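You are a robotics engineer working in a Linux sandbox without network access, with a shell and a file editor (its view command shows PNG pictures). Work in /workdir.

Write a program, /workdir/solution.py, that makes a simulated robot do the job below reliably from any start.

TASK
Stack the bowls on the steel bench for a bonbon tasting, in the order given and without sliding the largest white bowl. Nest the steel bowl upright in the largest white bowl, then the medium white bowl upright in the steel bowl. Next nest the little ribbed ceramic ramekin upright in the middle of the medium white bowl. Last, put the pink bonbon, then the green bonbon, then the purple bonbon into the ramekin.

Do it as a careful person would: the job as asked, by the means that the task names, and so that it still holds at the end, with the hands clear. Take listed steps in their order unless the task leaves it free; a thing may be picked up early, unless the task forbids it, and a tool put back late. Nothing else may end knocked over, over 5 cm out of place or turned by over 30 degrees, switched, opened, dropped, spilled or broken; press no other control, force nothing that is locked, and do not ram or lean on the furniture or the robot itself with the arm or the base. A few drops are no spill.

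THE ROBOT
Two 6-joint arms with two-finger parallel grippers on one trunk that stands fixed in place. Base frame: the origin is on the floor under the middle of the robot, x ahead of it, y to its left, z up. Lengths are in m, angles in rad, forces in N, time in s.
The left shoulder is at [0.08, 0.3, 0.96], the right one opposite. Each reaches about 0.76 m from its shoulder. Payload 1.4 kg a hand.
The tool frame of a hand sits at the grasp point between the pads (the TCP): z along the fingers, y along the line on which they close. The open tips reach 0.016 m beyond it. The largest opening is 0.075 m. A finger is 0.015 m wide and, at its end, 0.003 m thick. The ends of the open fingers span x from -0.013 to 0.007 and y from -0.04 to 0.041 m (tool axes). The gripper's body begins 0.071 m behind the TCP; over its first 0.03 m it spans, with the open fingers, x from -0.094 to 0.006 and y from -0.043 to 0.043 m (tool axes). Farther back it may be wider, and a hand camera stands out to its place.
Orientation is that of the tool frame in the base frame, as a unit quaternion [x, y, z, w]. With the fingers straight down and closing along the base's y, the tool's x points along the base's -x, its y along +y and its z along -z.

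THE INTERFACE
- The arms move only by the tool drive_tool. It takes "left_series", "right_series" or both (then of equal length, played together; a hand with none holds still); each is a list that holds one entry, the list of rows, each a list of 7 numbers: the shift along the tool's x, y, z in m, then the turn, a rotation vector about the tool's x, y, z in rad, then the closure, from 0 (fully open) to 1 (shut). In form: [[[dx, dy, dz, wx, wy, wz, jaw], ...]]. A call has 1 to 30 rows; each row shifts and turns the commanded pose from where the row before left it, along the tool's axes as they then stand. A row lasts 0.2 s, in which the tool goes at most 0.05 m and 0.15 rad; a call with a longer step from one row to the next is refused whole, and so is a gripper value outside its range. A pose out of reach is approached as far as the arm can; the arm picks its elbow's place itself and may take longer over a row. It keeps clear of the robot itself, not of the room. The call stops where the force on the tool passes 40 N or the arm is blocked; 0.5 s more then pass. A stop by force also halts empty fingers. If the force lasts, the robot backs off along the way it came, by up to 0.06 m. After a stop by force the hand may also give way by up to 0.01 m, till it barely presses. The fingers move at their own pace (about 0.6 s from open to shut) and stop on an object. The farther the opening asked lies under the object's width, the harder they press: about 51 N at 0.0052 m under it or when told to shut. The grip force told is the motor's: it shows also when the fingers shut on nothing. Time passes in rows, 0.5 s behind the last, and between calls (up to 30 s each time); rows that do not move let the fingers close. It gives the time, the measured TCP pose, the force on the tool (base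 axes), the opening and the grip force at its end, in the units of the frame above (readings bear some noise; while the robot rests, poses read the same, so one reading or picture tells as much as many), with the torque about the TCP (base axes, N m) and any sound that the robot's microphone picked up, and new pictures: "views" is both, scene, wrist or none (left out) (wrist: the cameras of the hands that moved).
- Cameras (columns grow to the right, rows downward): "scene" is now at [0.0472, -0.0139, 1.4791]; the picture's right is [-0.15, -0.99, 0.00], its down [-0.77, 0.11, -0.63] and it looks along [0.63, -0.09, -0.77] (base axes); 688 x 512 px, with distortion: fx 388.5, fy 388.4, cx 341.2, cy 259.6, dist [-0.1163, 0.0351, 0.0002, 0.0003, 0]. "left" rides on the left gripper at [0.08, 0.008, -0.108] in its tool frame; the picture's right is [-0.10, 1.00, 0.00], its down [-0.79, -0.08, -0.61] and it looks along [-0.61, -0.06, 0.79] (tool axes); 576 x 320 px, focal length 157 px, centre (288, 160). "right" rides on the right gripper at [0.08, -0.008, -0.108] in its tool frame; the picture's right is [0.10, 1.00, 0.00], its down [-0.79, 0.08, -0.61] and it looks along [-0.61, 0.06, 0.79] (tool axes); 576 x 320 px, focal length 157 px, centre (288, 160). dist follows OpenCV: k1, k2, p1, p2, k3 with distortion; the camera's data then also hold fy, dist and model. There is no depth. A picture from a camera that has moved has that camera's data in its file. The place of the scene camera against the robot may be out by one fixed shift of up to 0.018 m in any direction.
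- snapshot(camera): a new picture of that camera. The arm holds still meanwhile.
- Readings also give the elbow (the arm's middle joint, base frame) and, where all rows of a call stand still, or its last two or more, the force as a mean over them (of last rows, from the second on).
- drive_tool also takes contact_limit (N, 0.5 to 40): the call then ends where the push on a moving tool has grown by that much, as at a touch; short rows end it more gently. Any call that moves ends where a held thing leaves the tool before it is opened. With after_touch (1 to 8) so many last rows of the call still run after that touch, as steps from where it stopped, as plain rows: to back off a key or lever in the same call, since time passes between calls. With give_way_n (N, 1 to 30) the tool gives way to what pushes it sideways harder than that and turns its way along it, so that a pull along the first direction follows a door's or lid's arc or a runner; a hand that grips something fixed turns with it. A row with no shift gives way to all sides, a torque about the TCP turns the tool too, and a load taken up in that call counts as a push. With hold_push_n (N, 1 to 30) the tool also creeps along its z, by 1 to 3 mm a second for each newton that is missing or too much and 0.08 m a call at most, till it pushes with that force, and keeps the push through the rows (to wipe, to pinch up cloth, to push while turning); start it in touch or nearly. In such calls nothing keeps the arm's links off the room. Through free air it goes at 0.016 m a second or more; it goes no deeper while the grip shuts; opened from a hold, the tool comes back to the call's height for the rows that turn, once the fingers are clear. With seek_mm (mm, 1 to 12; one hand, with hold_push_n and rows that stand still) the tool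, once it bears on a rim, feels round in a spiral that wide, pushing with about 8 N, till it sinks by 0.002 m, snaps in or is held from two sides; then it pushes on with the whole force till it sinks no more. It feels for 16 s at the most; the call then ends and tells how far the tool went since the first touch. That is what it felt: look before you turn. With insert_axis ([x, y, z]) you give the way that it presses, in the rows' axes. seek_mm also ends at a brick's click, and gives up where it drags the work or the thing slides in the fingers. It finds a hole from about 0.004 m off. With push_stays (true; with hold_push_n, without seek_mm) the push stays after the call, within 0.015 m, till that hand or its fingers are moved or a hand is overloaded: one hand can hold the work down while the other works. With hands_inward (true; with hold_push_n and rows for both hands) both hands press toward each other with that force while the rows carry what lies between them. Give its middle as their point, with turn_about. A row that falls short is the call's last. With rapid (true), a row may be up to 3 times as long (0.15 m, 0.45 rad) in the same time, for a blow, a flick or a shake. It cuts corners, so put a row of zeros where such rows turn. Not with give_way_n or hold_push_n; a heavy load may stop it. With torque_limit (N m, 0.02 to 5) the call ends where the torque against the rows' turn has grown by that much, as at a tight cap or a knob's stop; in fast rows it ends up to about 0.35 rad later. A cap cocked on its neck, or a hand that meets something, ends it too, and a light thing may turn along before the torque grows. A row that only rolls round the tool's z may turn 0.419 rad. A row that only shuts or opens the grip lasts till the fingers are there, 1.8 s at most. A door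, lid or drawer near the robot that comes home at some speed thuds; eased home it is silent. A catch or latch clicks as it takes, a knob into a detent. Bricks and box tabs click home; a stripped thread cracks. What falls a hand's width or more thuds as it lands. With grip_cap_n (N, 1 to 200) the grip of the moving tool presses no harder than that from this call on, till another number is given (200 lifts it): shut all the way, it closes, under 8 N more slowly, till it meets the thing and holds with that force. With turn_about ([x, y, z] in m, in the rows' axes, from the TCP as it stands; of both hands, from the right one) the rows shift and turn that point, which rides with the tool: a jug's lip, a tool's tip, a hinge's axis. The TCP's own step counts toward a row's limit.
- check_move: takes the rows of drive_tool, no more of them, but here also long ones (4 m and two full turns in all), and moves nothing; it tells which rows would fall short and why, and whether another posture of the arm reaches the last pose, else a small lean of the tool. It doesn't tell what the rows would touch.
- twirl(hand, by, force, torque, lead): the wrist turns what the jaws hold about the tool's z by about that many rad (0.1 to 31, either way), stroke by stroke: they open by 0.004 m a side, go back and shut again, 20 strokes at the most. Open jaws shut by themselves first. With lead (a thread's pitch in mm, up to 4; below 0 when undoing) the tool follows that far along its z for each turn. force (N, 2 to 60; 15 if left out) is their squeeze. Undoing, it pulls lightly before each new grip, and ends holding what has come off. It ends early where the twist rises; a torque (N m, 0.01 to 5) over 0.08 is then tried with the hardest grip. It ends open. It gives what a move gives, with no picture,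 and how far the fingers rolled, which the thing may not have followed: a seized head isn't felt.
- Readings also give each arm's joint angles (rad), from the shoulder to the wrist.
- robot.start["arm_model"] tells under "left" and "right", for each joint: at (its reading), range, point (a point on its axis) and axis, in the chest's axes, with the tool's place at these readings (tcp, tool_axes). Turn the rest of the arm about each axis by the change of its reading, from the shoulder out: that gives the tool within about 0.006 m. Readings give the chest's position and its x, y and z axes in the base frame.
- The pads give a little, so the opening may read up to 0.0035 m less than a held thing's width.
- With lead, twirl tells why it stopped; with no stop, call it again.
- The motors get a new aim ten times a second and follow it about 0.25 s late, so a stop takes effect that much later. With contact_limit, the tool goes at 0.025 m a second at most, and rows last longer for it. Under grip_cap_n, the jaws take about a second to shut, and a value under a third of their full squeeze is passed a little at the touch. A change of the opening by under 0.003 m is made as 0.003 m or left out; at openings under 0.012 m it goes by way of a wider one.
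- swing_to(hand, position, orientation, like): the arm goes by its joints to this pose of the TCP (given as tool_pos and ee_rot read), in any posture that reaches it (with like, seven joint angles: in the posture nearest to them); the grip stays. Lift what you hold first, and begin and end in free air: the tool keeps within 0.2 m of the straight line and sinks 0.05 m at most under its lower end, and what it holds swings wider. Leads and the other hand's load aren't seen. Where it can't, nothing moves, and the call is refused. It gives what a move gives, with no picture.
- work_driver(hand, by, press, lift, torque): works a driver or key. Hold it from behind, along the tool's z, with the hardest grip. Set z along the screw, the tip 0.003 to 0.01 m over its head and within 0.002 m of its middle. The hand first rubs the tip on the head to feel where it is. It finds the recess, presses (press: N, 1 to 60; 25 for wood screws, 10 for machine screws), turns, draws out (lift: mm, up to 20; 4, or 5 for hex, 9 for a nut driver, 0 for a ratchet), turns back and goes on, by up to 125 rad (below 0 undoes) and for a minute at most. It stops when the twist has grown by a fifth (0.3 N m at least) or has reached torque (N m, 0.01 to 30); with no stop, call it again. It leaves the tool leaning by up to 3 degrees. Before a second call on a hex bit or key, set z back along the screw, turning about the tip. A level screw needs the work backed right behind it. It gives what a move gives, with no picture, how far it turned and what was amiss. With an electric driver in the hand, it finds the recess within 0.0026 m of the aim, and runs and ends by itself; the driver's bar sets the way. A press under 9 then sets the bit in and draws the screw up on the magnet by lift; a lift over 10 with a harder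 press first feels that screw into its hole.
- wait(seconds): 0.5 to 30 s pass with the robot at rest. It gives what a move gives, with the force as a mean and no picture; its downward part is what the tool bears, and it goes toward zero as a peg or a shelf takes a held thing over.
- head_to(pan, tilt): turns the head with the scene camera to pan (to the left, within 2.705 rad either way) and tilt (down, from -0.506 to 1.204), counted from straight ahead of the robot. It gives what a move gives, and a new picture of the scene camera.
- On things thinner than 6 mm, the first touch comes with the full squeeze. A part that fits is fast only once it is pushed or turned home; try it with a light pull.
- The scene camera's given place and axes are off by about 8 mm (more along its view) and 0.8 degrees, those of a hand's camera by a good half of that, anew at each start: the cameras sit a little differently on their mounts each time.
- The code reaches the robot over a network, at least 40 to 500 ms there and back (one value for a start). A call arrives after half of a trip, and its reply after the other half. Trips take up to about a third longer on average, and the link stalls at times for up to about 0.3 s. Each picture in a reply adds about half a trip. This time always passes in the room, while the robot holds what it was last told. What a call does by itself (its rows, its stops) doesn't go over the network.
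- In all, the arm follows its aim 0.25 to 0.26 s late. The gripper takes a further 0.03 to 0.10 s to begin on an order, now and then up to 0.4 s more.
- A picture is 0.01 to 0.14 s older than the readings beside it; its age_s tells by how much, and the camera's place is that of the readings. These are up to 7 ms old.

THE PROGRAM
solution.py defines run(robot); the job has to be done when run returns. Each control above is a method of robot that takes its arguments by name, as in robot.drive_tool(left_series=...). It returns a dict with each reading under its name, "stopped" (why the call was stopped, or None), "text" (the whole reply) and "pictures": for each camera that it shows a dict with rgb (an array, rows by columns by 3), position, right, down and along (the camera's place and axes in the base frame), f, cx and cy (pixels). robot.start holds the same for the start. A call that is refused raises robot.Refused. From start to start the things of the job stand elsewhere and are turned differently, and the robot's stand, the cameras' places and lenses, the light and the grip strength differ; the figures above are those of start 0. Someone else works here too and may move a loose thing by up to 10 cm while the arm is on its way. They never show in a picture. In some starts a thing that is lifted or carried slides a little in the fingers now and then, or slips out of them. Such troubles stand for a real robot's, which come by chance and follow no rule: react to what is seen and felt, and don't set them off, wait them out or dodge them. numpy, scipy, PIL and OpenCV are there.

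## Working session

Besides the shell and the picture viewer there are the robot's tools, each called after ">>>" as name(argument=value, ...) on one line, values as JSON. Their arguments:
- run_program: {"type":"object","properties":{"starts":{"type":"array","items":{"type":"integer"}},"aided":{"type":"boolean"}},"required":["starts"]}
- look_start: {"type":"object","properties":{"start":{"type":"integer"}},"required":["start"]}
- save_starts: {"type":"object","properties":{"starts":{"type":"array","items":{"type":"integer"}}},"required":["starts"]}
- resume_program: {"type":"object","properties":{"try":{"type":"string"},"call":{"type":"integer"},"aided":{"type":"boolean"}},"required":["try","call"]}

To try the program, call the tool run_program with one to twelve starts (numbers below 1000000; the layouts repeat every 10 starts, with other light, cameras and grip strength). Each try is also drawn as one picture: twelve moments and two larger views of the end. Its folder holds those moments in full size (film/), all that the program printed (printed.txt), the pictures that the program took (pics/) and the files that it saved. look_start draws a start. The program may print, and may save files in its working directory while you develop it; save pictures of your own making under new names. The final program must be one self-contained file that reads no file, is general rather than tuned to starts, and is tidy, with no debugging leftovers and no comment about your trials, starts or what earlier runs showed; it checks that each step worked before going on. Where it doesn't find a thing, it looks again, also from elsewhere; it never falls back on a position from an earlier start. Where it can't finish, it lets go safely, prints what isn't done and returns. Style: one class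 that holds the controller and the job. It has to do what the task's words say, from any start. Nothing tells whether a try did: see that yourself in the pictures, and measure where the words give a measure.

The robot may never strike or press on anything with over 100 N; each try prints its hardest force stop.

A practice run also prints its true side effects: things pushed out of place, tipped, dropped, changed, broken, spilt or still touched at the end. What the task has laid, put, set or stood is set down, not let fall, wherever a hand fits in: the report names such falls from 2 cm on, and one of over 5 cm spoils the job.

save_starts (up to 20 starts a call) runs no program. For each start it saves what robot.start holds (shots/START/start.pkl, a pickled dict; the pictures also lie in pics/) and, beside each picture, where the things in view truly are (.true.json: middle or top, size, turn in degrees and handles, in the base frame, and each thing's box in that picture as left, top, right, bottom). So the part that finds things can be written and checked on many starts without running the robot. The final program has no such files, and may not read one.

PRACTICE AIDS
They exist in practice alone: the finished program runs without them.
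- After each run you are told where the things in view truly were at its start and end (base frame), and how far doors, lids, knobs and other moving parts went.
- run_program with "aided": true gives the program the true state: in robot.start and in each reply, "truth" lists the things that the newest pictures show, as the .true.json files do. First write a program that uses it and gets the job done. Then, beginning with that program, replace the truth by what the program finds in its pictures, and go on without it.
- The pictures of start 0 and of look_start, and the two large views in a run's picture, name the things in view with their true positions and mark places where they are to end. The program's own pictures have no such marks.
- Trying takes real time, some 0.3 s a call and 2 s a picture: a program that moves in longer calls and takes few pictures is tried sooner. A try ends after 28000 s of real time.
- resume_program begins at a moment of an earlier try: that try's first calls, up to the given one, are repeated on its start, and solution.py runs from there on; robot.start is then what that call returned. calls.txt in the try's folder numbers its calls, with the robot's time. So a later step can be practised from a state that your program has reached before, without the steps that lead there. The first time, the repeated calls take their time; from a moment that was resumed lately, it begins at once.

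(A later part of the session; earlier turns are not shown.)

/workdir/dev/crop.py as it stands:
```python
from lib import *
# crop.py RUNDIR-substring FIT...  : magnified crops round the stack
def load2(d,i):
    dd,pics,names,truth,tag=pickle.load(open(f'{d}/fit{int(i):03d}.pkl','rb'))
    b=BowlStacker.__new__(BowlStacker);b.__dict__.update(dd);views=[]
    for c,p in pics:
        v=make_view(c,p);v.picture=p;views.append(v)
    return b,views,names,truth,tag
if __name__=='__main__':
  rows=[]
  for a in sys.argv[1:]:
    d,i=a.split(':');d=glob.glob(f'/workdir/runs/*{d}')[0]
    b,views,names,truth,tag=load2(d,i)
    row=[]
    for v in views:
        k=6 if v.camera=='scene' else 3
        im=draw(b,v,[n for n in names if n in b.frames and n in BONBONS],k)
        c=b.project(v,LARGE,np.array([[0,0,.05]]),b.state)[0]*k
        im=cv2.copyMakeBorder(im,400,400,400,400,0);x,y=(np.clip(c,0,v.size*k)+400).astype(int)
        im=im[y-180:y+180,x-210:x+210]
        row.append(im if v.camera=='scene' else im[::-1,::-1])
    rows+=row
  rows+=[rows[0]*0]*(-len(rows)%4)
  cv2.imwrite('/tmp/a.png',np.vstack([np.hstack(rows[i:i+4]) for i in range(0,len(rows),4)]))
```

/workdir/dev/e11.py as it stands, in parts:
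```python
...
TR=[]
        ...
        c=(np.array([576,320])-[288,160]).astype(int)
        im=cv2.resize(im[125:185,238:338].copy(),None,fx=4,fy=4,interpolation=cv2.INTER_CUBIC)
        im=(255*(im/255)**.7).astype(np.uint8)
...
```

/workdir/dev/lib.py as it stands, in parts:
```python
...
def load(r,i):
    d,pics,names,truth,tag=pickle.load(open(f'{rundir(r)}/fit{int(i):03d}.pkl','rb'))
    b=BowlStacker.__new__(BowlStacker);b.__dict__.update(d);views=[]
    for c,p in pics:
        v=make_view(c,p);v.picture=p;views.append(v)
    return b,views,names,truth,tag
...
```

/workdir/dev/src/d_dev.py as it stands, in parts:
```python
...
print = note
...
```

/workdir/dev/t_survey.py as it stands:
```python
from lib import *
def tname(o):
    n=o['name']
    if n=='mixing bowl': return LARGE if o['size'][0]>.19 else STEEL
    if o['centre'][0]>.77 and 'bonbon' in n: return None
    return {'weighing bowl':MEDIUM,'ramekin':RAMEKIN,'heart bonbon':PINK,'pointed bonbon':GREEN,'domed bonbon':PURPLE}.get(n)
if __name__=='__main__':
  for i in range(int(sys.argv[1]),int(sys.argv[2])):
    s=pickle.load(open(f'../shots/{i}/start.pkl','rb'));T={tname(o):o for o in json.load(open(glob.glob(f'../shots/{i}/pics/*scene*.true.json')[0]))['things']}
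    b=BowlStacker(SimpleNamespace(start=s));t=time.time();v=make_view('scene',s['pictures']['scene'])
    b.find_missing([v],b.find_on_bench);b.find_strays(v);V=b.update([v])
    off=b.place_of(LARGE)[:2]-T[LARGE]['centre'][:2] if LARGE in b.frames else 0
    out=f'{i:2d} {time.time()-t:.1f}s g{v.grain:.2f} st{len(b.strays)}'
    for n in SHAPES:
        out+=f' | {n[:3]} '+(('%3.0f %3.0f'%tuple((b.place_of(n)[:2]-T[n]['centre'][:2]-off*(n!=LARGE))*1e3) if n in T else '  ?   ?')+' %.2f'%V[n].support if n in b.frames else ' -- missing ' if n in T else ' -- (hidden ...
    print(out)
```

```bash
cd /workdir/dev; cat > gf.py <<'E'
from t_survey import *
import re
# gf.py RUN START from to hand
d=f'/workdir/runs/{int(sys.argv[1]):03d}_start{sys.argv[2]}';L=pickle.load(open(d+'/log.pkl','rb'));h=sys.argv[5]
for i in range(int(sys.argv[3]),int(sys.argv[4])):
    n,kw,r=L[i]
    if n=='snapshot':
        if kw['camera']!='scene': print('     ',i+1,[(tname(o)[:3],(np.array(o['centre'])*1e3).round().astype(int).tolist(),o['tilt'],{k:v for k,v in o.items() if k not in('name','centre','size','yaw','tilt','box','bbox')}) for o in r.get('truth',[]) if tname(o) in BONBONS])
        continue
    if h+'_opening' in r and h+'_series' in kw: print(i+1,n[:5],len(kw[h+'_series'][0]),'t',r['time'],'cl %.1f'%((1-kw[h+'_series'][0][-1][6])*75),kw.get('grip_cap_n',''),'o',r[h+'_opening'],'F',r[h+'_gripper_force'],r[h+'_tool_pos'],r[h+'_ft_force'],r['stopped'] or '')
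E
cat ../runs/013_start5/printed.txt; grep -E "TAKE|LAY|jaws" ../runs/013_start5/dev.txt | tail -16 | cut -c1-100; python gf.py 13 5 186 275 left | cut -c1-230
```

```text
[148   197s] LAY right pink bonbon ramekin
[168   221s]     jaws r 34.0 -> 33.8 F 0.1 moved [0.6 0.6 2.8]
[173   236s] TAKE left green bonbon pitch 44 gape 0.046
[174   237s]     jaws l 46.0 -> 45.6 F 0.1 moved [-0.5 -0.6 -1.1]
[187   255s]     jaws l 20.0 -> 21.3 F 0.0 moved [-0.0 -0.2 -0.0]
[189   257s]     jaws l 46.0 -> 46.2 F 0.0 moved [-4.8 -5.0  0.5]
[192   266s] TAKE left green bonbon pitch 44 gape 0.046
[193   269s]     jaws l 46.0 -> 46.2 F 0.1 moved [-0.1  0.1  0.1]
[208   289s]     jaws l 20.0 -> 26.5 F 5.7 moved [-0.5 -0.6 -0.5]
[212   291s] LAY left green bonbon ramekin
[230   316s]     jaws l 34.0 -> 33.5 F 0.1 moved [0.7 0.3 0.4]
[235   333s] TAKE right purple bonbon pitch 48 gape 0.046
[236   334s]     jaws r 46.0 -> 45.7 F 0.1 moved [-0.5  0.6 -0.6]
[264   368s]     jaws r 20.0 -> 26.4 F 7.1 moved [-0.8 -0.6  0.2]
[268   370s] LAY right purple bonbon ramekin
[287   393s]     jaws r 34.0 -> 34.3 F 0.1 moved [0.0 0.0 0.0]
187 drive 1 t 254.8 cl 20.0 6 o 0.0213 F 0.0 [0.5355, 0.3309, 0.922] [-1.6, -0.6, -0.7] 
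188 drive 2 t 255.8 cl 20.0  o 0.0213 F 0.1 [0.5355, 0.3312, 0.9221] [0.6, 0.9, -0.2] 
189 drive 1 t 256.9 cl 46.0 200 o 0.0462 F 0.0 [0.5308, 0.3264, 0.9227] [-2.7, -0.4, 1.2] 
190 drive 7 t 258.9 cl 46.0  o 0.0462 F 0.0 [0.5257, 0.3329, 0.96] [0.0, -1.2, -1.1] 
191 drive 30 t 265.6 cl 46.0  o 0.0462 F 0.0 [0.2519, 0.536, 1.1109] [0.2, -1.8, -2.1] 
193 drive 1 t 269.1 cl 46.0 200 o 0.0462 F 0.1 [0.2518, 0.5361, 1.111] [-0.7, -1.7, -2.3] 
194 drive 30 t 275.7 cl 46.0  o 0.0462 F 0.1 [0.5329, 0.3357, 0.9929] [3.6, 1.8, 1.9] 
      196 [('pin', [651, -92, 936], 0, {'foot_top_z': [0.929, 0.944]}), ('gre', [553, 313, 912], 0, {'foot_top_z': [0.9, 0.924]}), ('pur', [533, 119, 909], 0, {'foot_top_z': [0.9, 0.919]})]
197 drive 5 t 278.2 cl 46.0  o 0.0462 F 0.1 [0.5416, 0.3261, 0.955] [-0.9, -0.4, 1.2] 
198 drive 2 t 279.2 cl 46.0  o 0.0462 F 0.0 [0.5403, 0.3266, 0.9533] [1.8, 0.8, 1.1] 
      200 [('pin', [651, -92, 936], 0, {'foot_top_z': [0.929, 0.944]}), ('gre', [553, 313, 912], 0, {'foot_top_z': [0.9, 0.924]}), ('pur', [533, 119, 909], 0, {'foot_top_z': [0.9, 0.919]})]
201 drive 5 t 281.6 cl 46.0  o 0.0462 F 0.2 [0.5469, 0.3192, 0.9303] [0.1, 0.7, 1.5] 
202 drive 2 t 282.8 cl 46.0  o 0.0462 F 0.0 [0.5471, 0.3218, 0.9302] [1.4, 0.2, 1.3] 
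203 drive 2 t 283.9 cl 46.0  o 0.0462 F 0.0 [0.5469, 0.3197, 0.9293] [0.3, 0.9, 0.3] 
204 drive 3 t 285.1 cl 46.0  o 0.0462 F 0.0 [0.5462, 0.3211, 0.9214] [-2.2, -0.7, 3.7] 
205 drive 2 t 286.1 cl 46.0  o 0.0462 F 0.0 [0.5465, 0.321, 0.9224] [4.4, 0.9, 0.9] 
      207 [('pin', [651, -92, 936], 0, {'foot_top_z': [0.929, 0.944]}), ('gre', [553, 313, 912], 0, {'foot_top_z': [0.9, 0.924]}), ('pur', [533, 119, 909], 0, {'foot_top_z': [0.9, 0.919]})]
208 drive 1 t 289.1 cl 20.0 6 o 0.0265 F 5.7 [0.546, 0.3205, 0.9219] [-2.5, -0.6, -0.4] 
209 drive 3 t 290.4 cl 20.0  o 0.0265 F 5.5 [0.5449, 0.3202, 0.9375] [3.1, 1.5, -0.6] 
210 drive 2 t 291.4 cl 20.0  o 0.0265 F 5.3 [0.5448, 0.3212, 0.9382] [-2.1, -1.8, -1.4] 
      212 [('pin', [651, -92, 936], 0, {'foot_top_z': [0.929, 0.944]}), ('gre', [550, 312, 928], 1, {'foot_top_z': [0.916, 0.94]}), ('pur', [533, 119, 909], 0, {'foot_top_z': [0.9, 0.919]})]
213 drive 29 t 298.7 cl 20.0  o 0.0216 F 5.6 [0.6253, -0.1245, 1.0661] [-1.5, 2.4, -1.6] 
      215 [('pin', [651, -92, 936], 0, {'foot_top_z': [0.929, 0.944]}), ('gre', [635, -131, 1047], 32, {'foot_top_z': [1.026, 1.069]}), ('pur', [533, 119, 909], 0, {'foot_top_z': [0.9, 0.919]})]
216 drive 5 t 301.3 cl 20.0  o 0.0214 F 6.0 [0.6328, -0.1125, 1.0749] [-2.0, 0.0, -1.0] 
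217 drive 2 t 302.4 cl 20.0  o 0.0214 F 5.5 [0.6307, -0.1138, 1.0837] [-3.6, 3.0, -2.0] 
218 drive 10 t 305.2 cl 20.0  o 0.0216 F 5.7 [0.6322, -0.1135, 1.0216] [-4.8, 4.2, -1.0] 
      220 [('pin', [651, -92, 936], 0, {'foot_top_z': [0.929, 0.944]}), ('gre', [641, -119, 1004], 27, {'foot_top_z': [0.983, 1.024]}), ('pur', [533, 119, 909], 0, {'foot_top_z': [0.9, 0.919]})]
221 drive 2 t 307.1 cl 20.0  o 0.0216 F 6.1 [0.634, -0.1128, 1.0217] [-8.2, 5.4, -2.3] 
222 drive 2 t 308.2 cl 20.0  o 0.0214 F 5.8 [0.6339, -0.1136, 1.0213] [-2.8, 1.7, -0.3] 
223 drive 5 t 309.8 cl 20.0  o 0.0214 F 6.3 [0.6351, -0.114, 0.9929] [-8.6, 4.8, -2.4] 
      225 [('pin', [651, -92, 936], 0, {'foot_top_z': [0.929, 0.944]}), ('gre', [643, -120, 975], 24, {'foot_top_z': [0.955, 0.995]}), ('pur', [533, 119, 909], 0, {'foot_top_z': [0.9, 0.919]})]
226 drive 4 t 312.1 cl 20.0  o 0.0214 F 5.6 [0.6357, -0.1143, 0.9776] [5.7, -3.9, 1.9] 
227 drive 2 t 313.1 cl 20.0  o 0.0214 F 5.6 [0.6344, -0.1139, 0.9772] [-7.3, 5.8, -3.0] 
228 drive 3 t 314.3 cl 20.0  o 0.0214 F 6.1 [0.6343, -0.114, 0.985] [-4.2, 0.7, -1.3] 
229 drive 2 t 315.4 cl 20.0  o 0.0214 F 5.6 [0.6339, -0.1143, 0.9803] [2.6, -2.2, 0.8] 
230 drive 1 t 316.2 cl 34.0 200 o 0.0335 F 0.1 [0.6346, -0.114, 0.9807] [5.3, -2.8, -0.4] 
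231 drive 13 t 319.5 cl 34.0  o 0.0335 F 0.2 [0.6118, -0.0983, 1.0634] [7.4, -5.0, 2.7] 
      233 [('pin', [647, -91, 936], 0, {'foot_top_z': [0.929, 0.944]}), ('gre', [650, -128, 941], 0, {'foot_top_z': [0.929, 0.953]}), ('pur', [533, 119, 909], 0, {'foot_top_z': [0.9, 0.919]})]
234 drive 30 t 329.6 cl 34.0  o 0.0335 F 0.0 [0.3514, 0.3507, 1.1176] [2.1, -1.0, -0.3] 
235 drive 13 t 332.8 cl 34.0  o 0.0335 F 0.1 [0.2475, 0.5431, 1.1149] [-1.4, -2.2, -4.3] 
      240 [('gre', [650, -128, 941], 0, {'foot_top_z': [0.929, 0.953]}), ('pur', [533, 119, 909], 0, {'foot_top_z': [0.9, 0.919]})]
      244 [('pin', [647, -91, 936], 0, {'foot_top_z': [0.929, 0.944]}), ('gre', [650, -128, 941], 0, {'foot_top_z': [0.929, 0.953]}), ('pur', [533, 119, 909], 0, {'foot_top_z': [0.9, 0.919]})]
      250 [('pin', [647, -91, 936], 0, {'foot_top_z': [0.929, 0.944]}), ('gre', [650, -128, 941], 0, {'foot_top_z': [0.929, 0.953]}), ('pur', [533, 119, 909], 0, {'foot_top_z': [0.9, 0.919]})]
      256 [('pin', [647, -91, 936], 0, {'foot_top_z': [0.929, 0.944]}), ('gre', [650, -128, 941], 0, {'foot_top_z': [0.929, 0.953]}), ('pur', [533, 119, 909], 0, {'foot_top_z': [0.9, 0.919]})]
      263 [('pin', [647, -91, 936], 0, {'foot_top_z': [0.929, 0.944]}), ('gre', [650, -128, 941], 0, {'foot_top_z': [0.929, 0.953]}), ('pur', [533, 119, 909], 0, {'foot_top_z': [0.9, 0.919]})]
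      268 [('pin', [647, -91, 936], 0, {'foot_top_z': [0.929, 0.944]}), ('gre', [650, -128, 941], 0, {'foot_top_z': [0.929, 0.953]}), ('pur', [531, 118, 925], 1, {'foot_top_z': [0.916, 0.935]})]
      271 [('pin', [647, -91, 936], 0, {'foot_top_z': [0.929, 0.944]}), ('gre', [650, -128, 941], 0, {'foot_top_z': [0.929, 0.953]}), ('pur', [621, -119, 996], 1, {'foot_top_z': [0.986, 1.006]})]
```

```bash
cd /workdir/dev; python gf.py 13 5 272 300 right | cut -c1-230 | sed "s/{'foot_top_z': //g"; grep -il "crack\|sound\|heard" ../runs/013_start*/calls.txt; sed -n '186,189p' ../runs/013_start5/calls.txt | cut -c1-400; python - <<'E'
import pickle
L=pickle.load(open('/workdir/runs/013_start5/log.pkl','rb'))
print(L[207][2]['text']); print(set(k for n,kw,r in L for k in r))
E
```

```text
273 drive 2 t 378.9 cl 20.0  o 0.0264 F 6.7 [0.6234, -0.1127, 0.9913] [-8.4, -4.1, -2.8] 
274 drive 2 t 379.9 cl 20.0  o 0.0264 F 6.0 [0.623, -0.1122, 0.9912] [-6.8, -3.2, -2.4] 
      276 [('pin', [647, -91, 936], 0, [0.929, 0.944]}), ('gre', [650, -128, 941], 0, [0.929, 0.953]}), ('pur', [622, -112, 995], 1, [0.985, 1.005]})]
277 drive 4 t 382.7 cl 20.0  o 0.0264 F 6.1 [0.6235, -0.1115, 0.9906] [7.8, 2.8, 1.6] 
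278 drive 2 t 383.8 cl 20.0  o 0.0264 F 6.7 [0.6237, -0.1101, 0.9905] [-3.5, -0.8, -2.0] 
279 drive 4 t 385.2 cl 20.0  o 0.0264 F 6.2 [0.624, -0.1103, 0.9755] [7.1, 3.3, 1.2] 
280 drive 2 t 386.2 cl 20.0  o 0.0264 F 6.5 [0.6229, -0.1109, 0.9715] [0.1, 0.6, -0.3] 
281 drive 2 t 387.3 cl 20.0  o 0.0264 F 6.2 [0.6233, -0.11, 0.972] [4.0, 2.1, 0.3] 
      283 [('pin', [647, -91, 936], 0, [0.929, 0.944]}), ('gre', [650, -128, 941], 0, [0.929, 0.953]}), ('pur', [623, -108, 976], 1, [0.966, 0.986]})]
284 drive 4 t 390.1 cl 20.0  o 0.0264 F 6.7 [0.6234, -0.1124, 0.963] [7.1, 3.2, 1.7] 
285 drive 2 t 391.1 cl 20.0  o 0.0264 F 6.9 [0.623, -0.1118, 0.9609] [5.7, 2.4, 1.4] 
286 drive 2 t 392.2 cl 20.0  o 0.0264 F 6.5 [0.6227, -0.1112, 0.9608] [2.9, 0.1, 0.7] 
287 drive 1 t 393.2 cl 34.0 200 o 0.0343 F 0.1 [0.6227, -0.1112, 0.9608] [1.1, 0.4, 0.2] 
288 drive 13 t 396.5 cl 34.0  o 0.0343 F 0.0 [0.6047, -0.1136, 1.0332] [-7.0, -3.4, -5.2] 
      290 [('pin', [647, -91, 936], 0, [0.929, 0.944]}), ('gre', [650, -128, 941], 0, [0.929, 0.953]}), ('pur', [621, -127, 939], 112, [0.916, 0.961]})]
291 drive 7 t 400.4 cl 34.0  o 0.0343 F 0.0 [0.5953, -0.1145, 1.0747] [1.7, -0.6, -1.3] 
292 drive 30 t 407.1 cl 34.0  o 0.0343 F 0.1 [0.2495, -0.5494, 1.0912] [-1.4, 3.7, -2.8] 
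293 drive 1 t 407.9 cl 34.0  o 0.0343 F 0.1 [0.2495, -0.5494, 1.0913] [-1.2, 3.7, -3.1] 
295 drive 30 t 415.1 cl 34.0  o 0.0343 F 0.1 [0.6191, -0.1118, 1.0865] [-11.5, -6.7, -6.9] 
296 drive 2 t 416.2 cl 34.0  o 0.0343 F 0.1 [0.6188, -0.1109, 1.0771] [-2.6, -1.4, -1.4] 
      298 [('pin', [647, -91, 936], 0, [0.929, 0.944]}), ('gre', [650, -128, 941], 0, [0.929, 0.953]}), ('pur', [621, -127, 939], 112, [0.916, 0.961]})]
299 drive 30 t 425.5 cl 34.0  o 0.0343 F 0.1 [0.2578, -0.5384, 1.0934] [1.1, 1.4, 0.2] 
300 drive 3 t 426.8 cl 34.0  o 0.0343 F 0.1 [0.2444, -0.5531, 1.0932] [-1.2, 2.9, -3.9] 
186 252.1 s snapshot
187 254.8 s drive_tool
188 255.8 s drive_tool
189 256.9 s drive_tool
time: 289.1
left_tool_pos: [0.546, 0.3205, 0.9219]
left_ee_rot: [0.381, 0.839, -0.17, 0.348]
left_ft_force: [-2.5, -0.6, -0.4]
left_mean force: [-1.79, -0.61, 0.14]
left_ft_torque: [0.0, -0.07, 0.01]
left_opening: 0.0265
left_gripper_force: 5.7
left_joint angles: [-0.204, 0.562, 0.0, 1.436, 0.698, 0.887, -0.895]
left_elbow: [0.2171, 0.333, 1.183]
right_tool_pos: [0.2468, -0.552, 1.0895]
right_ee_rot: [0.399, 0.889, -0.089, 0.207]
right_ft_force: [0.1, 1.6, -1.3]
right_mean force: [-0.48, 1.24, -1.33]
right_ft_torque: [-0.03, -0.05, -0.01]
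right_opening: 0.0338
right_gripper_force: 0.1
right_joint angles: [-0.948, -0.01, 0.0, 1.41, 1.29, 1.518, -0.093]
right_elbow: [0.07, -0.3141, 1.2239]
left joints allow a turn about the tool's z of: [1.047, -2.967]
chest position: [0.0, -0.0001, 0.96]
chest axes: [[1.0, 0.0, 0.0], [0.0, 1.0, 0.0], [0.0, 0.0, 1.0]]
head pan, tilt: [-0.002, 0.752]
{'right_ft_force', 'chest position', 'left_tool_pos', 'chest axes', 'left_ft_force', 'left_elbow', 'right_joint angles', 'left_ee_rot', 'head pan, tilt', 'truth', "left joints allow a turn about the tool's z of", 'left_joint angles', 'taken', 'left_gripper_force', 'right_mean force', 'right_ft_torque', 'right_gripper_force', "right joints allow a turn about the tool's z of", 'time', 'left_ft_torque', 'right_elbow', 'left_opening', 'right_opening', 'right_tool_pos', 'stopped', 'left_mean force', 'text', 'right_ee_rot'}
```

View /workdir/runs/013_start5/film.png

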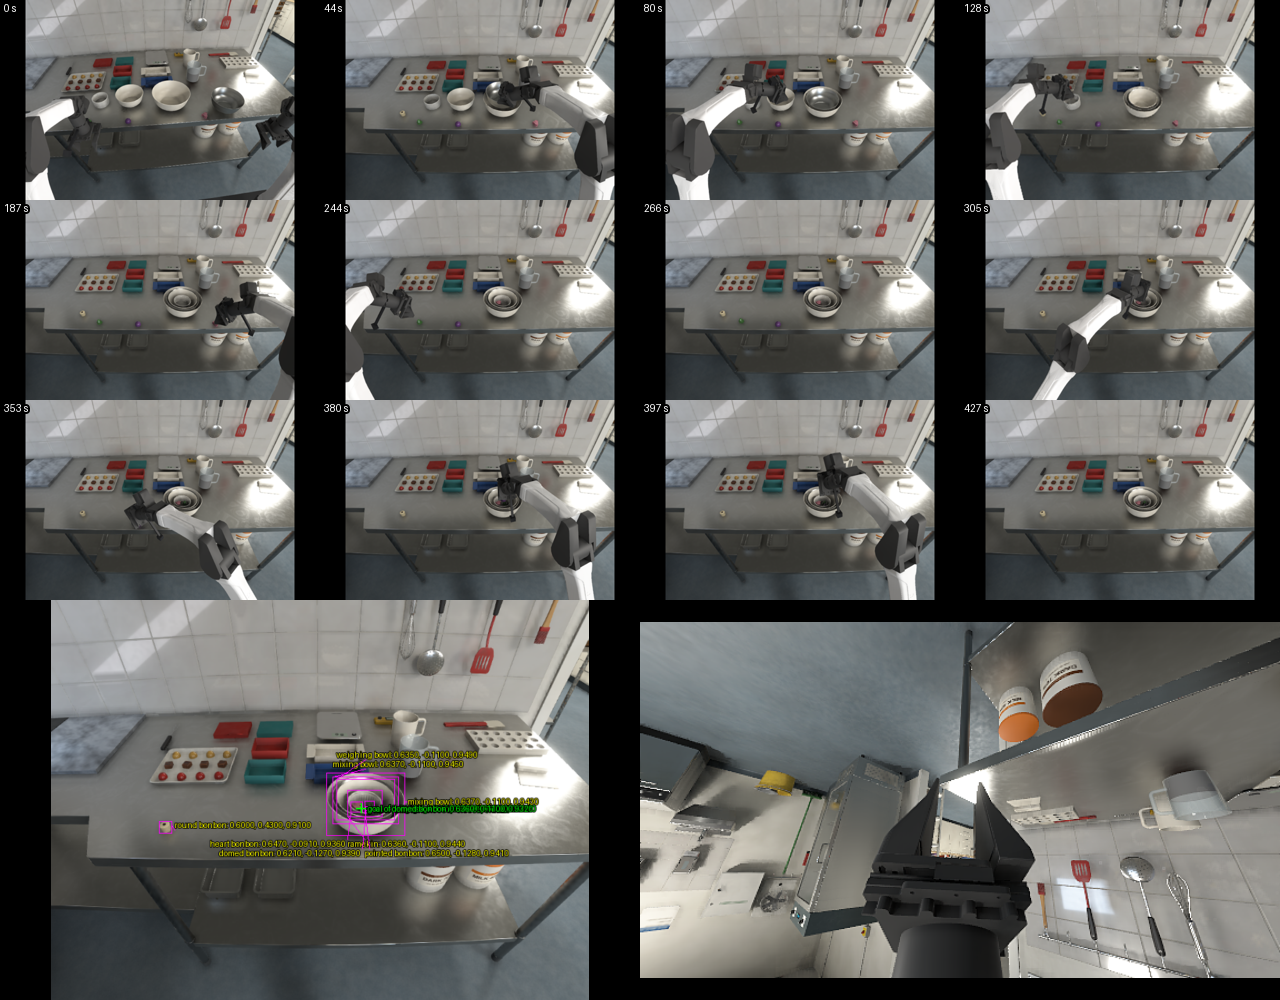

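```bash
cd /workdir/dev; python - <<'E'
import pickle,glob
from t_survey import tname,BONBONS
for s in (8,2,3,4,9):
  L=pickle.load(open(f'/workdir/runs/013_start{s}/log.pkl','rb'));print('S',s)
  for h in 'left','right':
    line=''
    for i,(n,kw,r) in enumerate(L):
        if n=='drive_tool' and h+'_series' in kw:
            cl=(1-kw[h+'_series'][0][-1][6])*75
            if abs(cl-20)<.1 or abs(cl-12)<.1:
                e=f" {r[h+'_opening']*1e3:.1f}/{r[h+'_gripper_force']:.0f}"+('!' if r['stopped'] else '')
                line+=(f' [{i+1} {h[0]}{cl:.0f}]' if not line else '')+(f" <{len(kw[h+'_series'][0])}>" if len(kw[h+'_series'][0])>9 else '')+e
            elif line: print(line);line=''
E
```

```text
S 8
 [221 l20] 26.4/12 26.0/10 <17> 26.0/10 26.0/10 26.0/10 26.0/10 25.8/10 25.8/10 25.8/10 25.8/10 25.8/9 25.8/10 25.8/9
 [311 l20] 19.8/3 19.6/2
 [334 l20] 23.6/14 23.2/3 23.2/3 23.2/3 23.2/3 23.2/3 23.2/3 23.2/4 23.2/4 23.2/3 23.2/3 23.2/3 23.2/3 23.2/3
 [158 r12] 25.0/1 23.8/7
 [179 r12] 23.4/6 23.6/6 23.6/6 <24> 23.2/6 23.2/6 23.2/6 23.2/6 23.2/6 23.2/5 23.2/6 23.2/5 23.2/6 23.2/5 23.2/5
 [262 r20] 25.0/6 25.0/7 25.0/6 <13> 25.0/6 <10> 25.0/6 24.8/6 25.0/6 24.8/6 24.8/6 24.8/6 24.8/6 24.8/6 24.8/6 24.8/6 24.8/6
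 [383 r20] 20.4/0! 20.4/0
 [407 r20] 20.4/6 20.4/5
 [429 r20] 21.4/0 21.4/0
 [451 r20] 20.4/8 20.4/8
 [473 r20] 20.4/5 20.4/5
 [495 r20] 20.4/0! 20.4/0
S 2
 [186 l20] 24.3/4 20.8/4 20.8/3 <21> 20.2/0! 20.2/0
 [143 r12] 26.0/6 26.0/7 <19> 26.0/6 26.0/6 26.0/7 26.0/6 26.0/6 26.0/6 26.0/6 26.0/7 26.0/7 26.0/6 26.0/6 26.0/6
S 3
 [195 l20] 20.4/3 20.4/4
 [217 l20] 20.7/0 20.7/0
 [237 l20] 21.3/8 21.3/8
 [257 l20] 24.6/14 25.2/7 25.2/7 <23> 20.1/0! 20.1/0
 [155 r12] 27.3/8 27.3/7 27.3/8 <19> 27.3/7 27.3/7 27.3/8 27.3/7 27.3/8 27.3/7 27.3/7 27.3/7 27.0/7
S 4
 [197 r12] 27.8/6 27.8/6 27.8/6 <19> 27.8/6 <10> 27.8/6 27.8/5 27.8/6 27.8/5 27.8/6 27.8/5 27.8/6 27.8/5 27.4/4 27.8/4 27.8/4 27.8/4 27.8/4
 [250 r20] 24.4/5 24.4/6 24.4/6 <26> 24.4/5 24.4/5 24.4/6 24.4/6 24.4/5 24.4/5 24.4/5 24.4/5 24.4/5
 [288 r20] 22.9/7 22.9/7 22.9/7 <13> 18.9/0! 18.9/0
S 9
 [218 l20] 20.6/0 20.6/0
 [246 l20] 21.7/0 21.7/0
 [268 l20] 23.2/6 19.1/0! 19.1/0
 [292 l20] 24.1/7 19.6/0! 19.6/0
 [325 l20] 20.6/0 20.6/0
 [347 l20] 26.4/6 26.4/6 <11> 26.4/6 26.4/6 26.4/6 26.4/6 26.4/6 26.4/6 26.4/7 26.4/6 26.4/6 26.2/6 26.2/5
 [172 r12] 26.1/7 26.1/6 26.1/7 <17> 25.6/7 25.6/6 25.6/6 25.6/7 25.6/6 25.6/6 25.6/7 25.6/6 25.6/6 25.6/6 25.6/6 25.6/6 25.5/6 25.5/7
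 [390 r20] 26.6/7 26.6/6 26.6/6 <27> 26.2/5 26.2/5 26.2/6 26.2/6 26.2/5 26.2/6 26.2/5 26.2/6 26.2/4 26.2/5 26.2/5 26.2/5
 [431 r20] 26.2/7 26.2/6 <17> 26.2/6 26.2/7 26.2/6 26.2/6 26.2/6 26.2/7 26.2/6 26.2/6 26.2/6 26.2/7 26.2/6 26.2/7 26.2/7 26.2/6
```

```bash
cd /workdir/dev; python - <<'E'
from e11 import *
for t in sorted([t for t in TR if t.name=='gre'],key=lambda t:t.al): print(f's{t.s} f{t.f} p{t.p:.0f} h0 {t.h0:.0f} al {t.al} up {t.up} d {t.d} {t.dz} o {t.o} F {t.F} lift {t.lift:.0f} mv {t.mv:.0f} yaw {t.yaw%60:.0f}')
E
sed -i 's/im\[125:185,238:338\]/im[145:205,238:338]/' e11.py; python e11.py gre 1
```

```text
s12 f45 p16 h0 2 al -8.9 up 1.3 d 0.1 -0.0 o 25.9 F 6.5 lift 13 mv -0 yaw 19
s10 f40 p48 h0 2 al -8.1 up 2.0 d 1.5 1.3 o 18.4 F 1.9 lift 0 mv 11 yaw 24
s12 f53 p32 h0 -4 al -4.0 up 1.5 d 0.2 -0.3 o 32.9 F 4.4 lift 2 mv 1 yaw 9
s18 f53 p32 h0 2 al -3.5 up 2.4 d 0.1 -0.1 o 26.7 F 8.1 lift 16 mv 1 yaw 34
s15 f49 p48 h0 2 al -3.4 up 4.2 d 0.7 -1.4 o 27.5 F 4.2 lift 10 mv 0 yaw 54
s18 f49 p48 h0 -4 al -3.0 up 1.5 d 0.9 -0.0 o 26.7 F 6.0 lift 10 mv -1 yaw 30
s13 f49 p32 h0 -4 al -2.9 up 2.8 d 1.8 -0.0 o 26.2 F 5.4 lift 8 mv -2 yaw 45
s17 f54 p48 h0 2 al -0.1 up 3.8 d 0.3 -2.0 o 28.0 F 3.3 lift 11 mv 0 yaw 24
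s15 f53 p32 h0 2 al 0.2 up 4.0 d -0.2 0.3 o 26.2 F 6.5 lift 13 mv 1 yaw 2
s13 f53 p28 h0 2 al 0.8 up 3.9 d 0.7 -0.8 o 18.2 F 0.0 lift 0 mv -8 yaw 26
s14 f54 p48 h0 -4 al 1.5 up 3.6 d 2.0 0.5 o 25.8 F 4.0 lift 8 mv -1 yaw 30
s17 f50 p31 h0 2 al 3.5 up 3.5 d 0.0 -0.1 o 21.5 F 11.8 lift 8 mv -4 yaw 36
s12 f49 p48 h0 2 al 3.6 up 1.7 d 0.9 -1.0 o 24.5 F 8.2 lift 10 mv -1 yaw 54
s10 f44 p32 h0 -4 al 4.2 up 3.7 d 2.1 -0.4 o 18.1 F 0.4 lift 0 mv -6 yaw 39
s14 f50 p22 h0 2 al 4.4 up 5.9 d 0.1 -0.2 o 20.7 F 0.5 lift 0 mv -2 yaw 46
s11 f53 p48 h0 -4 al 4.6 up 1.9 d 0.5 0.1 o 21.0 F 7.3 lift 11 mv -3 yaw 15
s13 f45 p48 h0 2 al 4.6 up 3.0 d 0.1 -0.9 o 22.2 F 7.8 lift 8 mv -4 yaw 35
s14 f46 p32 h0 -4 al 4.6 up 5.1 d 0.1 0.1 o 18.6 F 0.1 lift 0 mv -8 yaw 11
s15 f45 p16 h0 2 al 5.7 up 5.4 d -0.4 -0.5 o 18.0 F 0.1 lift 0 mv -4 yaw 15
s10 f48 p16 h0 -4 al 5.9 up 3.7 d -0.4 -0.3 o 18.1 F 0.1 lift 0 mv -4 yaw 59
s18 f45 p16 h0 -4 al 6.5 up 4.3 d 0.5 0.1 o 19.2 F 0.1 lift 0 mv -1 yaw 41
103 Counter({'pur': 73, 'gre': 21, 'pin': 9})
```

View /tmp/a.png

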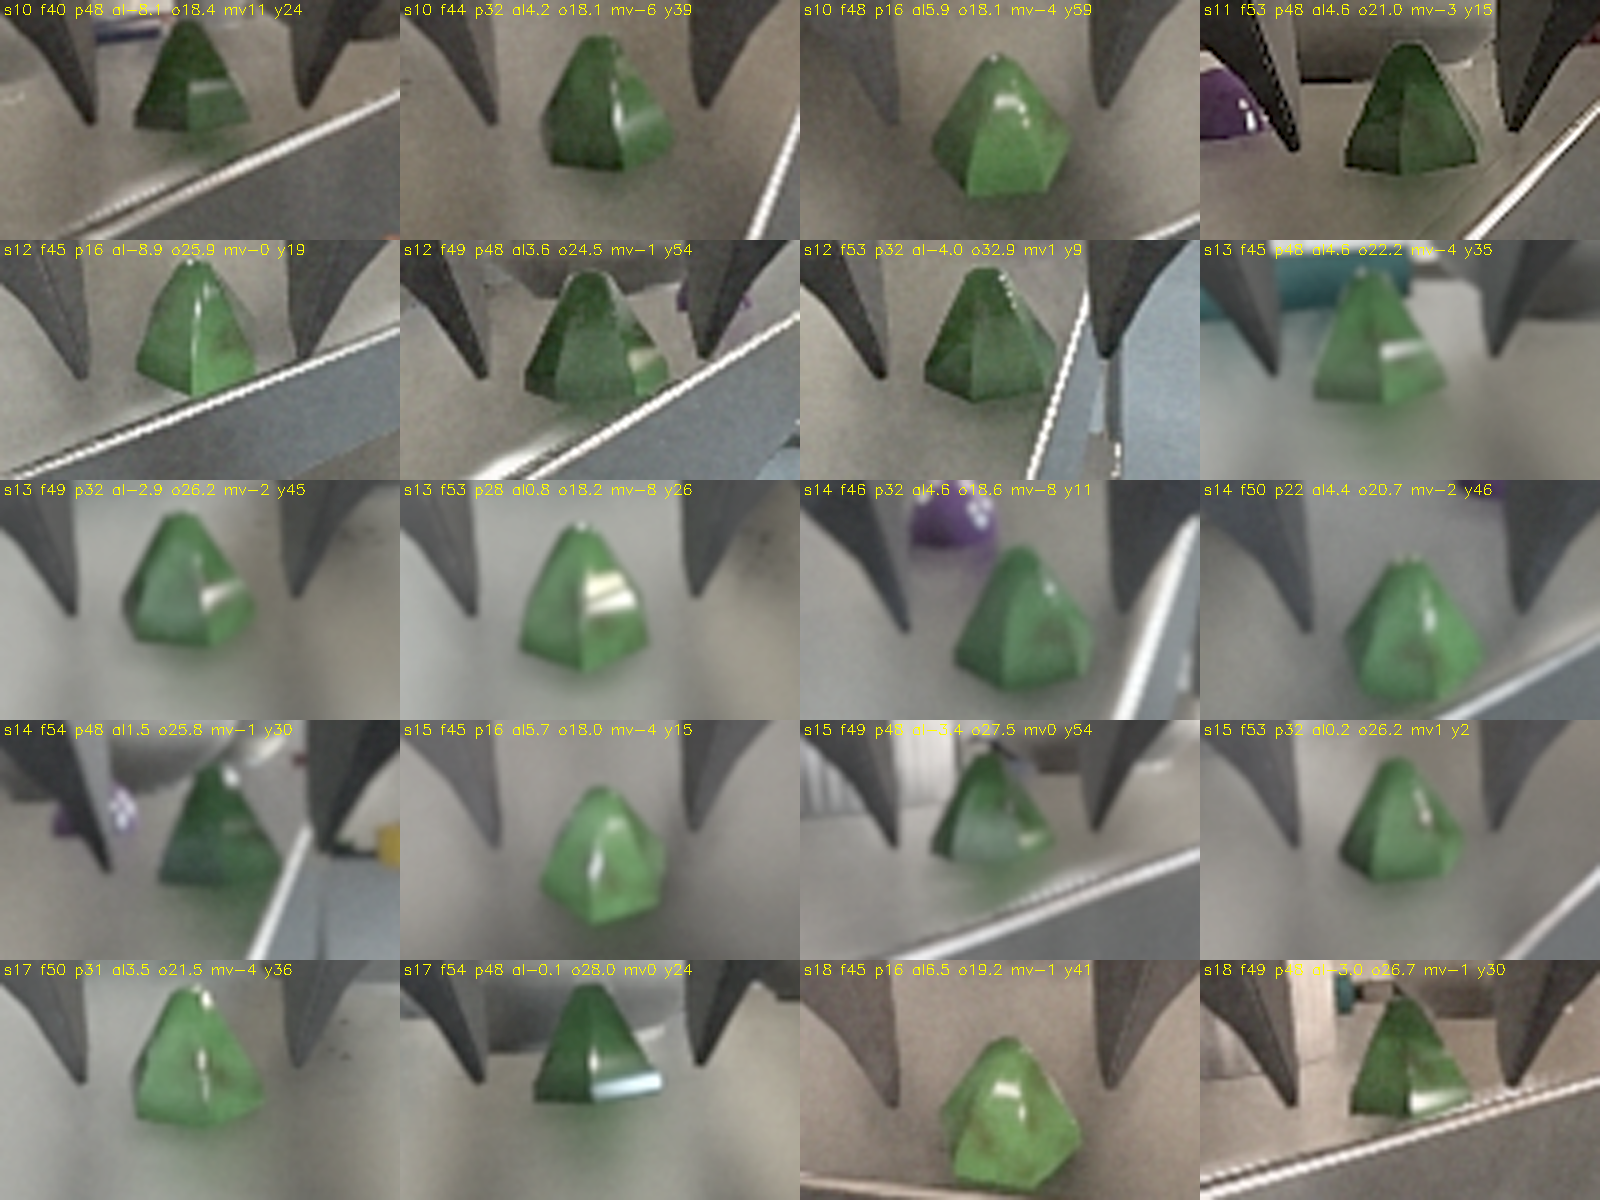

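```bash
cd /workdir/dev; grep -n "GREEN" ../runs/011_start10/solution.py | head; diff <(sed -n '/def sightings/,/def search/p' ../runs/011_start10/solution.py) <(sed -n '/def sightings/,/def search/p' src/b_see.py); diff <(sed -n '/def read/,/def project/p' ../runs/011_start10/solution.py) <(sed -n '/def read/,/def project/p' src/b_see.py); grep -n "FINGER_EDGES = " -A3 ../runs/011_start10/solution.py; grep -n "self.update(views" ../runs/011_start10/solution.py
```

```text
55:PINK, GREEN, PURPLE = BONBONS = 'pink bonbon', 'green bonbon', 'purple bonbon'
65:    GREEN: shape([(0.5, 24), (15.2, 6), (15.2, 0)], hue=(68, 132)),
69:STEPS = {STEEL: LARGE, MEDIUM: STEEL, RAMEKIN: MEDIUM, PINK: RAMEKIN, GREEN: RAMEKIN, PURPLE: RAMEKIN}
595:            if name in BOWLS or name in (GREEN, PURPLE) and self.frames[name].parent not in BOWLS:
1277:    return {'weighing bowl': MEDIUM, 'ramekin': RAMEKIN, 'heart bonbon': PINK, 'pointed bonbon': GREEN, 'domed bonbon': PURPLE}.get(n)
1377:            name = PURPLE if i < 10 else GREEN
10c10
<             arm.q, arm.opening = q, reply[hand + '_opening']
---
>             arm.q, arm.opening, arm.squeeze = q, reply[hand + '_opening'], reply[hand + '_gripper_force']
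38:FINGER_EDGES = (
39-    np.array([(6, 1.4, 10.3), (6.3, 6.1, -15.2), (5.8, 15.5, -36.1), (6.6, 21.2, -52.2)]) * MM,
40-    np.array([(-10.6, 0, 12.3), (-27.8, 0, -12.3), (-46.7, 0, -41.5)]) * MM,
41-)
805:        self.update(views)
810:            self.update(views)
```

```bash
cd /workdir/dev; sed -n '/def look/,/# Moving/p' ../runs/011_start10/solution.py | head -12; python - <<'E'
import pickle,numpy as np
np.set_printoptions(precision=1,suppress=True,linewidth=200)
out=pickle.load(open('/tmp/e12.pkl','rb'))
for s in range(10,20):
    T=[t for t in out if t.s==s]
    if T: print(s,'op',np.array([t.op*1e3 for t in T]),'\n   fing',np.array([t.r['id'][2]*1e3 for t in T]),'\n   dome',np.array([t.r['id'][3]*1e3 for t in T]))
E
```

```text
    def look(self, hand, needed=None):
        """Updates all from the scene camera and this hand's camera, and checks that nothing has left its place."""
        before = self.known()
        verdicts = self.update([self.snapshot('scene'), self.snapshot(hand)], [hand] * (not self.arms[hand].calibrated))
        if needed in self.frames and not verdicts[needed].cameras and not self.carried(needed):
            self.forget(needed)
        if self.missing(before):
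            raise RuntimeError(f"Not seen where expected: {', '.join(self.missing(before))}.")
        return verdicts

    # Moving.
10 op [45.9 45.6 45.9 46.2] 
   fing [-3.4 -2.9 -2.9 -1.5] 
   dome [-7.6 -6.  -4.9 -6.3]
11 op [46.  46.  46.1 46.  45.8 45.8 46.1 46.  45.5 45.8] 
   fing [-3.3 -3.  -2.6 -3.5 -3.4 -3.1 -3.1 -3.2 -3.1 -3.2] 
   dome [-8.5 -9.4 -9.4 -8.8 -8.2 -6.6 -9.2 -7.4 -8.  -7.5]
12 op [46.1 46.3 46.1 46.3 46.3 45.7 46.3] 
   fing [-3.2 -2.4 -2.1 -3.5 -3.1 -3.7 -2.7] 
   dome [-8.  -3.9 -8.1 -1.3  0.6 -6.6 -4.9]
13 op [46.  46.  45.5 46.2 46.5 46.  46.2 46.2] 
   fing [-2.1 -3.  -2.3 -2.4 -3.  -3.4 -2.  -2.1] 
   dome [-6.6 -1.  -6.6 -1.9 -7.1  6.3 -4.5 -4.1]
14 op [46.  45.5 45.5 46.2 46.2 46.5 45.8 46.  46.  46.2] 
   fing [-1.1 -2.  -2.3 -1.6 -2.4 -2.1 -2.8 -1.9 -2.  -2.3] 
   dome [ -3.7 -14.9  -1.2   1.1   2.2  -4.3  -1.4   4.3   1.1  -1.6]
15 op [45.9 45.9 45.9 46.2 45.6 45.6 46.2 46.2] 
   fing [-0.6 -0.1 -1.5 -3.5  0.5 -2.1  0.1  0.1] 
   dome [ 8.9  5.9 -6.9 -4.8 -3.4 -5.8 -4.5 12.8]
16 op [46.  46.2 45.5 45.8 46.2 46.  46.2] 
   fing [-1.8 -2.8 -1.5 -3.2 -1.6 -2.8 -1.8] 
   dome [-8.6 -3.6 -7.1 -0.4 -9.1 -6.3 -7.3]
17 op [46.  45.7 46.  46.2 46.  46.1 45.5 46.4 45.8 46.2] 
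   fing [-1.4 -2.2 -1.9 -1.9 -2.1 -2.2 -2.1 -2.5 -2.2 -2.1] 
   dome [-9.5 -7.2 -6.3 -8.1 -0.3 -8.6 -5.8 -5.1 -6.4 -5.6]
18 op [45.9 46.2 45.9 46.2 46.5 45.6 45.9 46.2 45.9] 
   fing [-2.1 -2.4 -2.3 -2.5 -2.2 -2.1 -1.8 -1.4 -2.4] 
   dome [-4.7 -5.  -6.7 -4.7 -3.8 -4.3 -2.2 -3.5 -5.1]
```

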